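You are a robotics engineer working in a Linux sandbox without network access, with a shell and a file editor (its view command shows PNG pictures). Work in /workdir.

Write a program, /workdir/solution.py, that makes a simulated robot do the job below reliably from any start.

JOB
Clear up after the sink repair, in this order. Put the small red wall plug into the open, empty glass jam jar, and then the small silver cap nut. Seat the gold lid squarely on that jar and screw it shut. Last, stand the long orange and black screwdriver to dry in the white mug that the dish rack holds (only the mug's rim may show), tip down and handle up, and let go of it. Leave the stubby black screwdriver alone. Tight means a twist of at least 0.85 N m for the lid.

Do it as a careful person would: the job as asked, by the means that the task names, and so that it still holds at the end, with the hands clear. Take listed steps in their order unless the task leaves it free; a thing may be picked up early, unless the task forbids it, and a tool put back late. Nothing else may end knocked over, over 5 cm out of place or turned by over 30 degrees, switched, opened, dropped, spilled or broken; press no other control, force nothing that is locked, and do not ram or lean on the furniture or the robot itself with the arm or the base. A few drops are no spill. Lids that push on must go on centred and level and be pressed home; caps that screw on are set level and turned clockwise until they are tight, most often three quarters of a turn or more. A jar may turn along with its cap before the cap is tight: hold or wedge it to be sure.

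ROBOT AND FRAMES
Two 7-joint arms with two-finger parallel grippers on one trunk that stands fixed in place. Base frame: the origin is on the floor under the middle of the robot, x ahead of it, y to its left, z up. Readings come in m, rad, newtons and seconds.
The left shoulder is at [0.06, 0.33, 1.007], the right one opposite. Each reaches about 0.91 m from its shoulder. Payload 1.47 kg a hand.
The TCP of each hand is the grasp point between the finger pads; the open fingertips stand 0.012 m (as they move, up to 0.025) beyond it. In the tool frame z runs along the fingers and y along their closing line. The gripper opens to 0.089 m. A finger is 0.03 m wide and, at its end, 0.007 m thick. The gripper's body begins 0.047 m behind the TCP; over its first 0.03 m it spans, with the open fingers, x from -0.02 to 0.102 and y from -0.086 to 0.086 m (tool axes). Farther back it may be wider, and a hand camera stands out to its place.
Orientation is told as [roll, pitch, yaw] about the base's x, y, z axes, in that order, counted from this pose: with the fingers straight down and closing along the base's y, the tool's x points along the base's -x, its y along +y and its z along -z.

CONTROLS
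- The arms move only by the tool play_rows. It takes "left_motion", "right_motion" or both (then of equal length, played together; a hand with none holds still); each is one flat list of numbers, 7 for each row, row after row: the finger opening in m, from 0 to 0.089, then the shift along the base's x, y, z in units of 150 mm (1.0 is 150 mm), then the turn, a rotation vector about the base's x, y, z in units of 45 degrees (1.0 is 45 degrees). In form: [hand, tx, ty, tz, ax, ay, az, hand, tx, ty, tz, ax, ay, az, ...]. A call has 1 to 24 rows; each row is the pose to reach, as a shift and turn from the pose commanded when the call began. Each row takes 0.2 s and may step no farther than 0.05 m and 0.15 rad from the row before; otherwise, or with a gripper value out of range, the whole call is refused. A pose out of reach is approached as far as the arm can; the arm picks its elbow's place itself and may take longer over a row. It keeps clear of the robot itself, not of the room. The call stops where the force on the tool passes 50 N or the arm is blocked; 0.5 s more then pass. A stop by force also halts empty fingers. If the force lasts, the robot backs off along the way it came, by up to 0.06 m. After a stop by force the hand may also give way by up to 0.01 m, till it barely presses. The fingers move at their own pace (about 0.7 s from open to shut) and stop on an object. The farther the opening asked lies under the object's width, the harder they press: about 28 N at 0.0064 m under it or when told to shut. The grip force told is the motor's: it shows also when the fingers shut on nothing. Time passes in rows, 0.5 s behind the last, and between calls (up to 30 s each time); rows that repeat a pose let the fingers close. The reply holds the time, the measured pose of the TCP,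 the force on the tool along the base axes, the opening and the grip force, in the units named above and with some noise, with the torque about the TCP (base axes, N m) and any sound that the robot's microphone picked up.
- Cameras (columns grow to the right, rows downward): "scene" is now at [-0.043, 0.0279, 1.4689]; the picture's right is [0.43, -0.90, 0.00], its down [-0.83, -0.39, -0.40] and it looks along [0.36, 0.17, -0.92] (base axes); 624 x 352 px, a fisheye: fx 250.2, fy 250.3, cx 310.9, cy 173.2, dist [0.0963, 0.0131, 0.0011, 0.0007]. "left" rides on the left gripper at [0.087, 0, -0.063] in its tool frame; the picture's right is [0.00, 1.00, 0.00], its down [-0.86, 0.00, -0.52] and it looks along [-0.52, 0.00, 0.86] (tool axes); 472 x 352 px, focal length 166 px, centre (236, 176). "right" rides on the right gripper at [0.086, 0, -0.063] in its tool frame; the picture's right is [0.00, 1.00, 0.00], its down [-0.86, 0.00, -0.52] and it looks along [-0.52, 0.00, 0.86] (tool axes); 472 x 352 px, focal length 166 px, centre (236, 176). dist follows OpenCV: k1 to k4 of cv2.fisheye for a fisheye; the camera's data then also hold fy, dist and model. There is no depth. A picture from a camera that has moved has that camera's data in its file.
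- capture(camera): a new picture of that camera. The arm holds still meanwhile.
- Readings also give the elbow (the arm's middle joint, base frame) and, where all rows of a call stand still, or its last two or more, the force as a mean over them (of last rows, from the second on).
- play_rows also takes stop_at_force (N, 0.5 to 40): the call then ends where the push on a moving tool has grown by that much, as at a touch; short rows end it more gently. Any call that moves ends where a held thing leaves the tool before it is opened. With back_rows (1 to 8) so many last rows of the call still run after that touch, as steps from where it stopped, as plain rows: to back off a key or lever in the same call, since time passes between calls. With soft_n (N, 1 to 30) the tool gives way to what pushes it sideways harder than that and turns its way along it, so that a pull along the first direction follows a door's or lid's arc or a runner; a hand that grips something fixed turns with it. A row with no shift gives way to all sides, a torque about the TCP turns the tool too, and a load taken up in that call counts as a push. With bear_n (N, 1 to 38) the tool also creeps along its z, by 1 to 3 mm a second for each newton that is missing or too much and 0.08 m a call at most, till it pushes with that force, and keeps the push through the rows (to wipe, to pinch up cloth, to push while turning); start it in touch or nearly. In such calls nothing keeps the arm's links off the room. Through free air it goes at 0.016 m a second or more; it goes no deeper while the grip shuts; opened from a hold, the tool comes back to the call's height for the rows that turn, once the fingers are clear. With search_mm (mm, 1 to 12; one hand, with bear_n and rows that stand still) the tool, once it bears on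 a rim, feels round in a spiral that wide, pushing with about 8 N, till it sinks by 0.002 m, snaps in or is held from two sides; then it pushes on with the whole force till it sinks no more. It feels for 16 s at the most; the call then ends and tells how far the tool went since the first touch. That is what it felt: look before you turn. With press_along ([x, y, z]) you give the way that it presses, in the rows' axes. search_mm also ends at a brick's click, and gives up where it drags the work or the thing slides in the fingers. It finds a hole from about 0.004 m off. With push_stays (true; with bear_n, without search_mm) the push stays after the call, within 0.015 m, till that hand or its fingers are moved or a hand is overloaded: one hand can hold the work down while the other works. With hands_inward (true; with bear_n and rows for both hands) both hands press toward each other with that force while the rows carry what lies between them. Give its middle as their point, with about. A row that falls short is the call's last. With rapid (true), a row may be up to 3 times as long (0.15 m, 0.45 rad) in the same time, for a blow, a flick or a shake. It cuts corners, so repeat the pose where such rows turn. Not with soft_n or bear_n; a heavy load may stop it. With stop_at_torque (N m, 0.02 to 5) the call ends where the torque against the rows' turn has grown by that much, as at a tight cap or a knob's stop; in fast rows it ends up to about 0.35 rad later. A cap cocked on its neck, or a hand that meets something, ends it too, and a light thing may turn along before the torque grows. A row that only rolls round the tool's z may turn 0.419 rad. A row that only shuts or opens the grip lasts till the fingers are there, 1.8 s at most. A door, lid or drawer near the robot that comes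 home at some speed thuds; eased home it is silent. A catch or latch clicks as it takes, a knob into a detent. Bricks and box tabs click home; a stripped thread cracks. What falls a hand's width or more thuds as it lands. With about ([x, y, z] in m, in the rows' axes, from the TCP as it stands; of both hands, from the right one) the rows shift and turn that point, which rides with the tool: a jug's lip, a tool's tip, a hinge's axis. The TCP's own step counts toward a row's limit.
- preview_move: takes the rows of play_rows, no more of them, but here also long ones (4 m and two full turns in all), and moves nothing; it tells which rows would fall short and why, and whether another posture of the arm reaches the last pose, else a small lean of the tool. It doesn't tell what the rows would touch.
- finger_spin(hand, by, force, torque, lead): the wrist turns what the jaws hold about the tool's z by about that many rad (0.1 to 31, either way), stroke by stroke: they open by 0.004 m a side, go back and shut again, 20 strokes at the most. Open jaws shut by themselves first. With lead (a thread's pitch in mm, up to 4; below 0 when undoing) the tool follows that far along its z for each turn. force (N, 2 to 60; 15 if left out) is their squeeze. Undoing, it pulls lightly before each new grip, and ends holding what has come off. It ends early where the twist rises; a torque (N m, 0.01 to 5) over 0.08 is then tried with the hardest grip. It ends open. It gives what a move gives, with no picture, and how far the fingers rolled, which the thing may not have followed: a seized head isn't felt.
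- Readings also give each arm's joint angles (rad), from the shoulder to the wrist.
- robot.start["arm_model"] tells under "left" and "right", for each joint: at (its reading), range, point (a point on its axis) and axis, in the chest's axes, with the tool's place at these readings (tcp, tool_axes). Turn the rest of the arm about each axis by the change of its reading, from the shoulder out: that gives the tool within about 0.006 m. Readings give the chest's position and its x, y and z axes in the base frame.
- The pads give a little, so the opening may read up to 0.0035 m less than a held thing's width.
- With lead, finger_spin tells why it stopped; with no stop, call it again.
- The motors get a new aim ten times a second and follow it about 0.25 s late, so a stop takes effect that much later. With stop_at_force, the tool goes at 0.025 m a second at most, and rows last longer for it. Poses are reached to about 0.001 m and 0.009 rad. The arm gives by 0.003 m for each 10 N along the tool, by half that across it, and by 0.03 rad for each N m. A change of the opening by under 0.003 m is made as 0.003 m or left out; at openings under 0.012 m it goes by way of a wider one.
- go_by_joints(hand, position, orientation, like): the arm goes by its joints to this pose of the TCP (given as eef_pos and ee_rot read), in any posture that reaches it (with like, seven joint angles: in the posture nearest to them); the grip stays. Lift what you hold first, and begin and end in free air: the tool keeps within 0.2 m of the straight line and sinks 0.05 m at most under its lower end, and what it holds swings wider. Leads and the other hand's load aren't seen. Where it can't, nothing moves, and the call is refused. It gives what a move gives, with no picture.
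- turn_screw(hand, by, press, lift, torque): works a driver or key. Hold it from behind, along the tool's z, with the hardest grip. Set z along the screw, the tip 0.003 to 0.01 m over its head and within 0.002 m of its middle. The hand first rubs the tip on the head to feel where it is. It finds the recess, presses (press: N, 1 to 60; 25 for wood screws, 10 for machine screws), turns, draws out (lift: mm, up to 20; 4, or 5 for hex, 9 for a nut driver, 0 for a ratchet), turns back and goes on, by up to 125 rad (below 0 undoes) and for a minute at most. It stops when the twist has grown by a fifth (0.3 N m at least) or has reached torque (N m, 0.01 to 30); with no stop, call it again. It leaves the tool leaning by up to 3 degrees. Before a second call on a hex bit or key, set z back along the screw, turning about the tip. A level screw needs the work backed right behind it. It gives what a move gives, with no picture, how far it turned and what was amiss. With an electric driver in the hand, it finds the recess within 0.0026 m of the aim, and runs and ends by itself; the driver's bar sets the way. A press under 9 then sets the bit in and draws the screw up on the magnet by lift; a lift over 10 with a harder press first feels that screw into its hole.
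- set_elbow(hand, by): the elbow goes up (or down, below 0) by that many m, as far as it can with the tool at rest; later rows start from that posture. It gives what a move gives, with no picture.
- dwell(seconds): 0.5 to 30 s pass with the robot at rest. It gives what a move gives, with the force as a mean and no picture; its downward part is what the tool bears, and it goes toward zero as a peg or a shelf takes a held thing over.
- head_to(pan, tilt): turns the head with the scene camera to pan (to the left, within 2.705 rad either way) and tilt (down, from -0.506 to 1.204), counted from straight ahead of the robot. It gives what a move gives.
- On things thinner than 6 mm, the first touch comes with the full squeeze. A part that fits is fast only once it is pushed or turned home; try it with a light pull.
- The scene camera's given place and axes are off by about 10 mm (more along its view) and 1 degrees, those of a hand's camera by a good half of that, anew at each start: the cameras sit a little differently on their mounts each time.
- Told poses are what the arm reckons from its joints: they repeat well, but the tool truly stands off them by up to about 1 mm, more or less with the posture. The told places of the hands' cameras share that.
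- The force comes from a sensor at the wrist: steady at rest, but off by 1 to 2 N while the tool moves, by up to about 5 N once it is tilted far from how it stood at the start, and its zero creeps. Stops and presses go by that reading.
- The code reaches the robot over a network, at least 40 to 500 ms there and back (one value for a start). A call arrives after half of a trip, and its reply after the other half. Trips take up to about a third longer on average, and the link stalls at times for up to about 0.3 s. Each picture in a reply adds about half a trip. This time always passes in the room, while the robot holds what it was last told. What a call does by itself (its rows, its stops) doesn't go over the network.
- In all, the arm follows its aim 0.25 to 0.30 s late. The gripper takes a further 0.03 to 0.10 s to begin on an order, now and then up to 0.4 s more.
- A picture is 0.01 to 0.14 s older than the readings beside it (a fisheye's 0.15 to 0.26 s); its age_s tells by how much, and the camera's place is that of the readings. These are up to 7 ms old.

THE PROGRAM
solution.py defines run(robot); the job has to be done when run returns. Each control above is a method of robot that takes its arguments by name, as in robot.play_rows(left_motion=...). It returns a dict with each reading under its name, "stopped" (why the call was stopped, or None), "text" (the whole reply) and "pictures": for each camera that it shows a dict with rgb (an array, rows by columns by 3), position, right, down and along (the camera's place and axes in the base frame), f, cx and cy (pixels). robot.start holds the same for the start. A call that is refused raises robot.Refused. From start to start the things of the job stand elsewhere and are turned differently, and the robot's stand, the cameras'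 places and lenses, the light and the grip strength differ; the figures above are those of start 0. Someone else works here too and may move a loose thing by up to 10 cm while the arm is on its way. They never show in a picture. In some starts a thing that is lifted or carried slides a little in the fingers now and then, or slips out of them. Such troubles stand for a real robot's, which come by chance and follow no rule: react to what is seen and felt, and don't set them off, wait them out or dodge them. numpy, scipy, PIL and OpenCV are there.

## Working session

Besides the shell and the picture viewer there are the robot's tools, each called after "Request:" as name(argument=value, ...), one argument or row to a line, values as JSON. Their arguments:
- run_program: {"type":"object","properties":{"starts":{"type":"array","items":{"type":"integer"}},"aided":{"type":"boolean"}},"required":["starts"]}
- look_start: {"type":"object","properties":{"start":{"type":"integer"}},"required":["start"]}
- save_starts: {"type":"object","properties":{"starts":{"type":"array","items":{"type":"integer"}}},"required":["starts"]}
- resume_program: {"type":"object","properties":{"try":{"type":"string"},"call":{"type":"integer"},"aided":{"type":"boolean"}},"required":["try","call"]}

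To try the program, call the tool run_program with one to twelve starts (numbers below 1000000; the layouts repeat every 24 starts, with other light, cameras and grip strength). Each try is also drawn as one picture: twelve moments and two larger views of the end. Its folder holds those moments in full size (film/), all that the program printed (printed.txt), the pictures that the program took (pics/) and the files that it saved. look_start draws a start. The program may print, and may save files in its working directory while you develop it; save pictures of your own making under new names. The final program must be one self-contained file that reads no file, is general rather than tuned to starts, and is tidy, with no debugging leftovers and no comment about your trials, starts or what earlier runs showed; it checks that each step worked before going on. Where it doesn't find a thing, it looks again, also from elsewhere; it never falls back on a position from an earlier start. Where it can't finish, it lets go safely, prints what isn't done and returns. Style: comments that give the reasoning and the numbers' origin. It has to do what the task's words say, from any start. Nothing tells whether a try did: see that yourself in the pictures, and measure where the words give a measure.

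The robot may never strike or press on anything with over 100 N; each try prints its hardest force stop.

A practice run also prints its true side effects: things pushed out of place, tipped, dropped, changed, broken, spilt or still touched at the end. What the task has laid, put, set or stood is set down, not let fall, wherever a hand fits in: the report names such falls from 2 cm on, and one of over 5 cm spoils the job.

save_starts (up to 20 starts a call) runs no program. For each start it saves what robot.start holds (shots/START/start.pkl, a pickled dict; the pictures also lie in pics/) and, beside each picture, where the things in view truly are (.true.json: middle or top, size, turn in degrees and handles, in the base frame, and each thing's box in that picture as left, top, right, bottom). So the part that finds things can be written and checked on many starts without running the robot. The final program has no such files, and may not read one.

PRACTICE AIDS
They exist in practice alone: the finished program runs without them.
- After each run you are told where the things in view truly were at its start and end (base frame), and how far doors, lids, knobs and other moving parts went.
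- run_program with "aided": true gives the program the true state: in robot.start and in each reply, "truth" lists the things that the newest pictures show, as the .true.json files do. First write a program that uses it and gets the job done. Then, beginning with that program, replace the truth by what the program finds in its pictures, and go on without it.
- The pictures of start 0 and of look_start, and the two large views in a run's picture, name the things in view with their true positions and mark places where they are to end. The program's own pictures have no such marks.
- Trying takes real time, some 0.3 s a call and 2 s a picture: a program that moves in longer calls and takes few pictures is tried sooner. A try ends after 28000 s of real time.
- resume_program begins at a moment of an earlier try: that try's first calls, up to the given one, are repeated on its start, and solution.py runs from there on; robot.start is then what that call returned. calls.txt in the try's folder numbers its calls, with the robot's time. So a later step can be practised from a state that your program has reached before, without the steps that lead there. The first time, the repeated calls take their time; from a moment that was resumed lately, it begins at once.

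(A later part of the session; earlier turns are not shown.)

Request:
resume_program(
  try="008_start0",
  call=14,
  aided=true,
)

```text
start 0: the program ran to its end; ended at 53 s after 16 calls; force stops 0; side effects: none; picture: runs/009_start0/film.png
truly, at the start (base frame, m): wall plug middle [0.426, 0.092, 0.935], turned -113.0 degrees; empty jam jar middle [0.394, -0.103, 0.979], turned -117.0 degrees; cap nut middle [0.554, -0.064, 0.938], turned -40.0 degrees; cross screwdriver middle [0.47, 0.19, 0.945], turned 0.0 degrees; lid middle [0.47, 0.01, 0.937], turned 0.0 degrees; stubby screwdriver middle [0.44, -0.26, 0.946], turned 0.0 degrees; mug middle [0.737, 0.214, 1.005], turned 100.0 degrees
truly, at the end (base frame, m): wall plug middle [0.426, 0.092, 0.935], turned -113.0 degrees; empty jam jar middle [0.394, -0.103, 0.979], turned -117.0 degrees; cap nut middle [0.554, -0.064, 0.938], turned -40.0 degrees; cross screwdriver middle [0.705, 0.2, 1.062], turned -3.0 degrees; mug middle [0.737, 0.214, 1.005], turned 100.0 degrees; green beaker middle [0.835, 0.24, 1.053], turned 0.0 degrees; dish rack middle [0.782, 0.127, 1.025], turned 0.0 degrees; stubby screwdriver middle [0.44, -0.26, 0.946], turned 0.0 degrees; pink chopping board middle [0.909, 0.19, 1.071], turned 0.0 degrees; steel bowl middle [0.79, 0.03, 1.008], turned 0.0 degrees; lid middle [0.47, 0.01, 0.937], turned 0.0 degrees; sink tap spout middle [0.787, 0.563, 1.202], turned to 0.0 degrees (shut 0.0, open 60.0); sink tap lever middle [0.865, 0.503, 1.002], turned to 0.0 degrees (shut 0.0, open 40.0); yellow sponge middle [0.9, 0.46, 0.948]; dip bowl middle [0.655, -0.255, 0.96], turned 0.0 degrees; grey bowl middle [0.685, -0.453, 0.962], turned 0.0 degrees
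truly, parts that move: sink tap spout turns from 0 (shut) to 60 (open) degrees: 0 at the start, 0 to 0 on the way, 0 at the end; glass wall cupboard flap turns from 0 (shut) to 85 (open) degrees: 0 at the start, 0 to 0 on the way, 0 at the end; sink tap lever turns from 0 (shut) to 40 (open) degrees: 0 at the start, 0 to 0 on the way, 0 at the end
 0.0336 27.9 j [0.443, 0.044, -0.436, 2.087, 2.147, 0.855, -2.466] ["stopped in row 9 (left hand): the force on the tool changed by as much as was asked; the commanded pose now lies on the row's line, as far along as the tool got"]
   TRUE {'name': 'cross screwdriver', 'centre': [0.703, 0.2, 1.068], 'yaw': -1.0, 'tilt': 99, 'foot_top_z': [0.963, 1.172], 'handles': [[0.692, 0.2, 1.123]]}
[25.3] move left [0.6815 0.2087 1.1286] err [-0.1  0.  -0.4] [-0.001  0.002  0.   ] F [-1.2, 1.1, -0.4] M [0.05, 0.15, -0.11] w 0.0336 27.4 j [0.442, 0.047, -0.436, 2.082, 2.145, 0.857, -2.463] []
[27.2] move left [0.6819 0.2088 1.1237] err [0.3 0.1 9.7] [-0.004 -0.001  0.001] F [-0.2, 0.7, 1.1] M [0.03, 0.06, -0.14] w 0.0336 27.8 j [0.438, 0.056, -0.436, 2.089, 2.159, 0.871, -2.478] ["stopped in row 6 (left hand): the force on the tool changed by as much as was asked; the commanded pose now lies on the row's line, as far along as the tool got"]
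   TRUE {'name': 'cross screwdriver', 'centre': [0.705, 0.2, 1.062], 'yaw': -1.0, 'tilt': 99, 'foot_top_z': [0.958, 1.167], 'handles': [[0.694, 0.2, 1.118]]}
tip [0.7263 0.1994 0.9633]
[28.8] move left [0.6818 0.2088 1.1239] err [-0.1  0.   0.2] [ 0.01   0.001 -0.001] F [-0.9, 0.8, 0.9] M [0.08, 0.19, -0.08] w 0.0384 0.0 j [0.44, 0.052, -0.435, 2.086, 2.15, 0.862, -2.475] []
   TRUE {'name': 'cross screwdriver', 'centre': [0.705, 0.2, 1.062], 'yaw': -3.0, 'tilt': 100, 'foot_top_z': [0.958, 1.167], 'handles': [[0.693, 0.2, 1.118]]}
[30.1] move left [0.6818 0.2088 1.1238] err [-0.1  0.   0.1] [ 0.01   0.002 -0.001] F [-0.9, 0.8, 1.1] M [0.1, 0.21, -0.09] w 0.0552 0.0 j [0.44, 0.054, -0.435, 2.087, 2.15, 0.862, -2.475] []
   TRUE {'name': 'cross screwdriver', 'centre': [0.705, 0.2, 1.062], 'yaw': -3.0, 'tilt': 100, 'foot_top_z': [0.958, 1.167], 'handles': [[0.693, 0.2, 1.118]]}
[32.0] move left [0.6195 0.26   1.1335] err [-0.8208  0.1322 -0.49  ] [ 0.008  0.003 -0.002] F [-0.9, 0.7, 0.6] M [0.07, 0.17, -0.08] w 0.0552 0.0 j [0.379, -0.176, -0.473, 2.288, 1.998, 0.88, -2.452] []
   TRUE {'name': 'cross screwdriver', 'centre': [0.705, 0.2, 1.062], 'yaw': -3.0, 'tilt': 100, 'foot_top_z': [0.958, 1.167], 'handles': [[0.693, 0.2, 1.118]]}
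   TRUE {'name': 'cross screwdriver', 'centre': [0.705, 0.2, 1.062], 'yaw': -3.0, 'tilt': 100, 'foot_top_z': [0.958, 1.167], 'handles': [[0.693, 0.2, 1.118]]}
   TRUE {'name': 'mug', 'centre': [0.737, 0.214, 1.005], 'yaw': 100.0, 'tilt': 0, 'foot_top_z': [0.958, 1.051], 'handles': [[0.765, 0.263, 1.011]]}
```

```bash
cd /workdir; ls; ls dev runs shots; cat dev/lib1.py
```

```text
dev
pics
runs
shots
solution.py
start0
dev:
cal0.py
kin.py
lay.py
lib0.py
lib1.py
mont.py

runs:
003_start0
004_start0
005_start0
006_start0
007_start0
008_start0
009_start0

shots:
0
1
10
11
12
13
14
15
16
17
18
19
2
20
21
22
23
24
25
26
27
3
4
48
49
5
6
7
8
9
import numpy as np, cv2, pickle, time
from scipy.spatial.transform import Rotation as Rot
np.set_printoptions(precision=4,suppress=True,linewidth=200)
R0=np.diag([-1.,1.,-1.]); UP=np.array([0,0,1.])
def rpy2R(r): return Rot.from_euler('xyz',r).as_matrix()@R0
def R2rpy(R): return Rot.from_matrix(R@R0).as_euler('xyz')
def rot(ax,a): return Rot.from_rotvec(np.eye(3)['xyz'.index(ax)]*a).as_matrix()
def T(yaw=0,pitch=0,roll=0): return rot('z',yaw)@rot('y',-pitch)@rot('x',roll)@R0
FLIP=rot('z',np.pi)
def tip(w): return 0.012+np.sqrt(0.055**2-(w/2-0.009)**2)-0.042
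class Kin:
    def __init__(s,m,chest):
        s.at=np.array(m['at']); s.lo,s.hi=np.array(m['range']).T
        s.pt=np.array(m['point'])+chest; s.ax=np.array(m['axis']); s.ax/=np.linalg.norm(s.ax,axis=1)[:,None]
        s.tcp=np.array(m['tcp'])+chest; s.R=np.array(m['tool_axes']).T
    def fk(s,q):
        R=np.eye(3);t=np.zeros(3);P=[];A=[]
        Rs=Rot.from_rotvec(s.ax*(np.array(q)-s.at)[:,None]).as_matrix()
        for i in range(7):
            P.append(R@s.pt[i]+t);A.append(R@s.ax[i])
            t=t+R@(s.pt[i]-Rs[i]@s.pt[i]);R=R@Rs[i]
        return R@s.tcp+t,R@s.R,np.array(P),np.array(A)
    def ik(s,p,R,q0,it=60,m=0.08):
        q=np.array(q0,float); free=[0,1,3,4,5,6]
        for _ in range(it):
            pp,RR,P,A=s.fk(q)
            e=np.r_[p-pp,0.3*Rot.from_matrix(R@RR.T).as_rotvec()]
            if np.linalg.norm(e)<3e-4:
                q=np.where(np.abs(q)>np.pi,(q+np.pi)%(2*np.pi)-np.pi,q)
                return q if np.all(q>s.lo+m) and np.all(q<s.hi-m) else None
            J=np.r_[np.cross(A,pp-P).T,0.3*A.T][:,free]
            d=J.T@np.linalg.solve(J@J.T+1e-4*np.eye(6),e)
            q[free]+=d*min(1,0.4/np.abs(d).max())
        return None
    def solve(s,p,R,q3s=(0,-0.4,0.4,-0.8)):
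        for q3 in q3s:
            for q5 in(0,-1.5,1.5,2.8,-2.8):
                for q7 in (-2,2):
                    q=s.ik(np.array(p),R,[0.6,0,q3,1.7,q5,1.4,q7])
                    if q is not None and q[5]>0.1 and q[3]>0.45: return q
class Bot:
    def __init__(s,robot):
        s.r=robot; s.last=robot.start; s.grip={h:s.last[h+'_grip_width'] for h in('left','right')}; s.log=[]
        s.K={h:Kin(robot.start['arm_model'][h],np.array([0,0,1.007])) for h in s.grip}
        s.cmd={h:s.pose(h) for h in s.grip}; s.T={}; s.note(s.last)
    def note(s,r):
        for t in r.get('truth',[]) or []: s.T[t['name']]=t
    def pose(s,h): return np.array(s.last[h+'_eef_pos']), rpy2R(s.last[h+'_ee_rot'])
    def show(s,tag,h,p,R):
        q,Q=s.pose(h); L=s.last
        extra=[l for l in L['text'].split('\n') if not l.startswith(('left_','right_','chest','head pan','time','left joints','right joints'))]
        print(f"[{L['time']}] {tag} {h}",q,'err',(q-p)*1000,np.round(Rot.from_matrix(Q@R.T).as_rotvec(),3),'F',L[h+'_force'],'M',L[h+'_moment'],'w',L[h+'_grip_width'],L[h+'_finger_force'],'j',L[h+'_joint angles'],extra)
    def move(s,h,p=None,R=None,g=None,step=0.04,astep=0.14,hold=0,**kw):
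        p0,Q=s.cmd[h]; p=p0 if p is None else np.array(p,float); R=Q if R is None else R
        d=p-p0; rv=Rot.from_matrix(R@Q.T).as_rotvec()
        if g is not None: s.grip[h]=g
        n=max(1,int(np.ceil(max(np.linalg.norm(d)/step,np.linalg.norm(rv)/astep))))
        rows=[[min(0.089,s.grip[h]),*(d*k/n/0.15),*(rv*k/n/(np.pi/4))] for k in range(1,n+1)]
        rows+=[rows[-1]]*hold
        s.last=s.r.play_rows(**{h+'_motion':[float(x) for r in rows for x in r]},**kw)
        s.cmd[h]=s.pose(h) if s.last['stopped'] or 'bear_n' in kw or 'soft_n' in kw else (p,R)
        s.show('move',h,p,R); return s.last
    def by(s,h,d,**kw): return s.move(h,s.cmd[h][0]+d,**kw)
    def go(s,h,p,R,**kw):
        q=s.K[h].solve(p,R,**kw); print('   like',q)
        s.last=s.r.go_by_joints(hand=h,position=[float(x) for x in p],orientation=[float(x) for x in R2rpy(R)],like=[float(x) for x in q])
        s.cmd[h]=s.pose(h) if s.last['stopped'] else (np.array(p,float),R)
        s.show('go',h,p,R); return s.last
    def cap(s,c,tag=''):
        r=s.r.capture(camera=c); s.note(r)
        s.log.append((tag,c,r)); return r['pictures'][c]
    def tr(s,*names):
        for n in names: print('   TRUE',{k:v for k,v in s.T[n].items() if k not in('box','size')})
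    def save(s): pickle.dump(s.log,open('log.pkl','wb'))
```

```bash
cd /workdir; cat dev/cal0.py; cat dev/kin.py; cat dev/lay.py; cat dev/mont.py
```

```text
import numpy as np, cv2, pickle, sys, time
from scipy.spatial.transform import Rotation as Rot
from scipy.optimize import least_squares
np.set_printoptions(precision=4,suppress=True)
class View:
    def __init__(s,pic,fix=None):
        s.pic=pic; s.rgb=pic['rgb']; s.set(fix if fix is not None else np.zeros(10))
    def set(s,x):
        p=s.pic; A=np.c_[p['right'],p['down'],p['along']]
        u,_,vt=np.linalg.svd(A); A=u@vt
        s.pos=p['position']+A@x[:3]; s.A=A@Rot.from_rotvec(x[3:6]).as_matrix()
        s.f=p['f']*(1+x[6]); s.k=x[7]; s.c=np.array([p['cx'],p['cy']])+x[8:10]*100-0.5
        return s
    def project(s,P):
        q=(np.asarray(P)-s.pos)@s.A; n=q[...,:2]/np.maximum(q[...,2:],1e-3)
        r2=(n**2).sum(-1,keepdims=True)
        return s.c+s.f*n*(1+s.k*np.minimum(r2,4))
    def rays(s,uv):
        d=(np.asarray(uv,float)-s.c)/s.f; n=d
        for _ in range(5): n=d/(1+s.k*(n**2).sum(-1,keepdims=True))
        return np.concatenate([n,np.ones(n.shape[:-1]+(1,))],-1)@s.A.T
    def onplane(s,uv,z):
        r=s.rays(uv); return s.pos+r*((z-s.pos[2])/r[...,2:])
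def grid(x0,x1,y0,y1,z,res):
    X,Y=np.meshgrid(np.arange(x0,x1,res),np.arange(y0,y1,res),indexing='ij')
    return np.stack([X,Y,np.full_like(X,z)],-1)
def sample(v,G,img=None):
    uv=v.project(G).astype(np.float32)
    return cv2.remap(v.rgb if img is None else img,uv[...,0],uv[...,1],cv2.INTER_LINEAR),uv
def calibrate(pics,z=0.93,free=[0,1,2,3,4,5,6,7,8,9],verbose=True):
    x=np.zeros(10); V=[View(p) for p in pics]
    for it,search in enumerate((14,4,3)):
        res=0.00125
        G=grid(0.3,0.75,-0.4,0.4,z,res); T=[];M=[]
        for v in V:
            v.set(x)
            f=v.rgb.astype(np.float32)+4
            r,g,b=f[...,0],f[...,1],f[...,2]
            wood=((r>1.1*g)&(r<1.8*g)&(b<1.0*g)&(b>0.45*g)&(g>40)).astype(np.uint8)
            wood=cv2.morphologyEx(wood,cv2.MORPH_CLOSE,np.ones((3,3)))
            t,uv=sample(v,G,np.log(f.sum(-1)))
            m=sample(v,G,wood.astype(np.float32))[0]>0.99
            T.append(cv2.GaussianBlur(t,(0,0),1.0)-cv2.GaussianBlur(t,(0,0),5))
            M.append(cv2.erode(m.astype(np.uint8),np.ones((27,27)),borderValue=0))
        pairs=[]
        for i in range(len(V)):
            for j in range(i+1,len(V)):
                m=M[i]&M[j]; e=10+search+1; m[:e]=0;m[-e:]=0;m[:,:e]=0;m[:,-e:]=0
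                c=cv2.goodFeaturesToTrack(T[i],60,0.01,10,mask=m,blockSize=15)
                if c is None: continue
                A=[];B=[]
                for u,w in c[:,0].astype(int):
                    s=cv2.matchTemplate(T[j][w-10-search:w+11+search,u-10-search:u+11+search],T[i][w-10:w+11,u-10:u+11],cv2.TM_CCOEFF_NORMED)
                    _,mx,_,(a,b)=cv2.minMaxLoc(s)
                    if mx<0.75 or min(a,b)==0 or max(a,b)==2*search: continue
                    n=s[b-1:b+2,a-1:a+2]
                    g=np.array([n[2,1]-n[0,1],n[1,2]-n[1,0]])/2
                    H=-np.array([[n[2,1]+n[0,1]-2*mx,(n[2,2]+n[0,0]-n[0,2]-n[2,0])/4],[0,n[1,2]+n[1,0]-2*mx]]);H[1,0]=H[0,1]
                    if np.linalg.eigvalsh(H)[0]<0.01: continue
                    d=np.array([b,a])-search+np.linalg.solve(H,g)
                    A.append(G[w,u]);B.append(G[w,u]+np.r_[d*res,0])
                if A: pairs.append((i,j,V[i].project(np.array(A)),V[j].project(np.array(B))))
        def resid(p):
            xx=np.zeros(10);xx[free]=p[:-1]
            for v in V: v.set(xx)
            return np.concatenate([(V[i].onplane(a,p[-1])-V[j].onplane(b,p[-1]))[:,:2].ravel() for i,j,a,b in pairs])*1000
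        r=least_squares(resid,np.r_[x[free],z],loss='soft_l1' if it==0 else 'cauchy',f_scale=0.7,x_scale=0.01)
        x[free]=r.x[:-1]; z=r.x[-1]
        if verbose and it==2:
            J=r.jac; sd=np.sqrt(np.diag(np.linalg.inv(J.T@J)))*0.5
            print(len(r.fun)//2,'med',np.median(abs(r.fun)).round(3),x,round(z,4),'\n   sd',sd)
    return x,z
if __name__=='__main__':
    L=pickle.load(open(sys.argv[1],'rb'))
    out={}
    for h in('left','right'):
        pics=[r['pictures'][c] for t,c,r in L if t=='cal' and c==h]
        for free in([0,1,2,3,4,5,6,7,8,9],[0,1,2,3,4,5,6,7],[0,1,2,3,4,5,6],[0,1,2,3,4,5]):
            t=time.time(); x,z=calibrate(pics,free=free)
        out[h]=x
    pickle.dump(out,open('/tmp/fix.pkl','wb'))
import numpy as np, pickle
from scipy.spatial.transform import Rotation as Rot
class Kin:
    def __init__(s,m,chest=(0,0,1.007)):
        s.at=np.array(m['at']); s.lo,s.hi=np.array(m['range']).T
        s.pt=np.array(m['point'])+chest; s.ax=np.array(m['axis']); s.ax/=np.linalg.norm(s.ax,axis=1)[:,None]
        s.tcp=np.array(m['tcp'])+chest; s.R=np.array(m['tool_axes']).T
    def fk(s,q):
        R=np.eye(3);t=np.zeros(3);P=[];A=[]
        Rs=Rot.from_rotvec(s.ax*(np.array(q)-s.at)[:,None]).as_matrix()
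        for i in range(7):
            P.append(R@s.pt[i]+t);A.append(R@s.ax[i])
            t=t+R@(s.pt[i]-Rs[i]@s.pt[i]);R=R@Rs[i]
        return R@s.tcp+t,R@s.R,np.array(P),np.array(A)
    def ik(s,p,R,q0,it=80,m=0.03):
        q=np.array(q0,float)
        for _ in range(it):
            pp,RR,P,A=s.fk(q)
            e=np.r_[p-pp,0.3*Rot.from_matrix(R@RR.T).as_rotvec()]
            if np.linalg.norm(e)<3e-4: return q
            J=np.r_[np.cross(A,pp-P).T,0.3*A.T]
            d=J.T@np.linalg.solve(J@J.T+1e-4*np.eye(6),e)
            d*=min(1,0.4/np.abs(d).max())
            q=np.clip(q+d,s.lo+m,s.hi-m)
        return None
d0=pickle.load(open('/workdir/shots/0/start.pkl','rb'))
K={h:Kin(d0['arm_model'][h]) for h in('left','right')}
if __name__=='__main__':
    np.set_printoptions(precision=3,suppress=True)
    for h,q in(('left',[0.831, 0.387, -0.887, 0.949, 0.291, 1.651, -3.054]),('left',[1.197, -0.11, -0.63, 1.957, -0.068, 1.274, -2.553]),('right',[1.281, 0.438, -1.0, 1.522, 0.372, 1.386, -2.894]),('right',[0]*7),('left',[0]*7)):
        p,R,P,A=K[h].fk(q);print(h,p);print(R);print(np.c_[P,A])
import json,pickle,glob,numpy as np
for s in list(range(28))+[48,49]:
    T={}
    for f in glob.glob(f'shots/{s}/pics/*.true.json'):
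        for t in json.load(open(f))['things']: T[t['name']]=t
    d=pickle.load(open(f'shots/{s}/start.pkl','rb'))
    print('==',s,'L',d['left_eef_pos'],d['left_ee_rot'],'R',d['right_eef_pos'],d['right_ee_rot'],'chest',d['chest position'],d['chest axes'][0],'head',d['head pan, tilt'], 'f',d['pictures']['scene']['f'],d['pictures']['left']['f'],d['pictures']['right']['f'])
    for n in sorted(T):
        t=T[n]; print('   %-20s'%n,t['centre'],t['size'],t['yaw'],t['tilt'],t['foot_top_z'],t.get('handles',''))
import sys,cv2,numpy as np
def mont(files,out,cols=2,scale=1.5,labels=True):
    ims=[]
    for f in files:
        im=cv2.imread(f) if isinstance(f,str) else f
        im=cv2.resize(im,None,fx=scale,fy=scale,interpolation=cv2.INTER_CUBIC)
        if labels and isinstance(f,str): cv2.putText(im,'/'.join(f.split('/')[-3:]),(4,14),0,0.45,(0,255,255),1)
        ims.append(im)
    h=max(i.shape[0] for i in ims);w=max(i.shape[1] for i in ims)
    rows=(len(ims)+cols-1)//cols
    M=np.zeros((rows*h,cols*w,3),np.uint8)
    for k,i in enumerate(ims): M[k//cols*h:k//cols*h+i.shape[0],k%cols*w:k%cols*w+i.shape[1]]=i
    cv2.imwrite(out,M)
if __name__=='__main__':
    mont(sys.argv[4:],sys.argv[1],int(sys.argv[2]),float(sys.argv[3]))
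```

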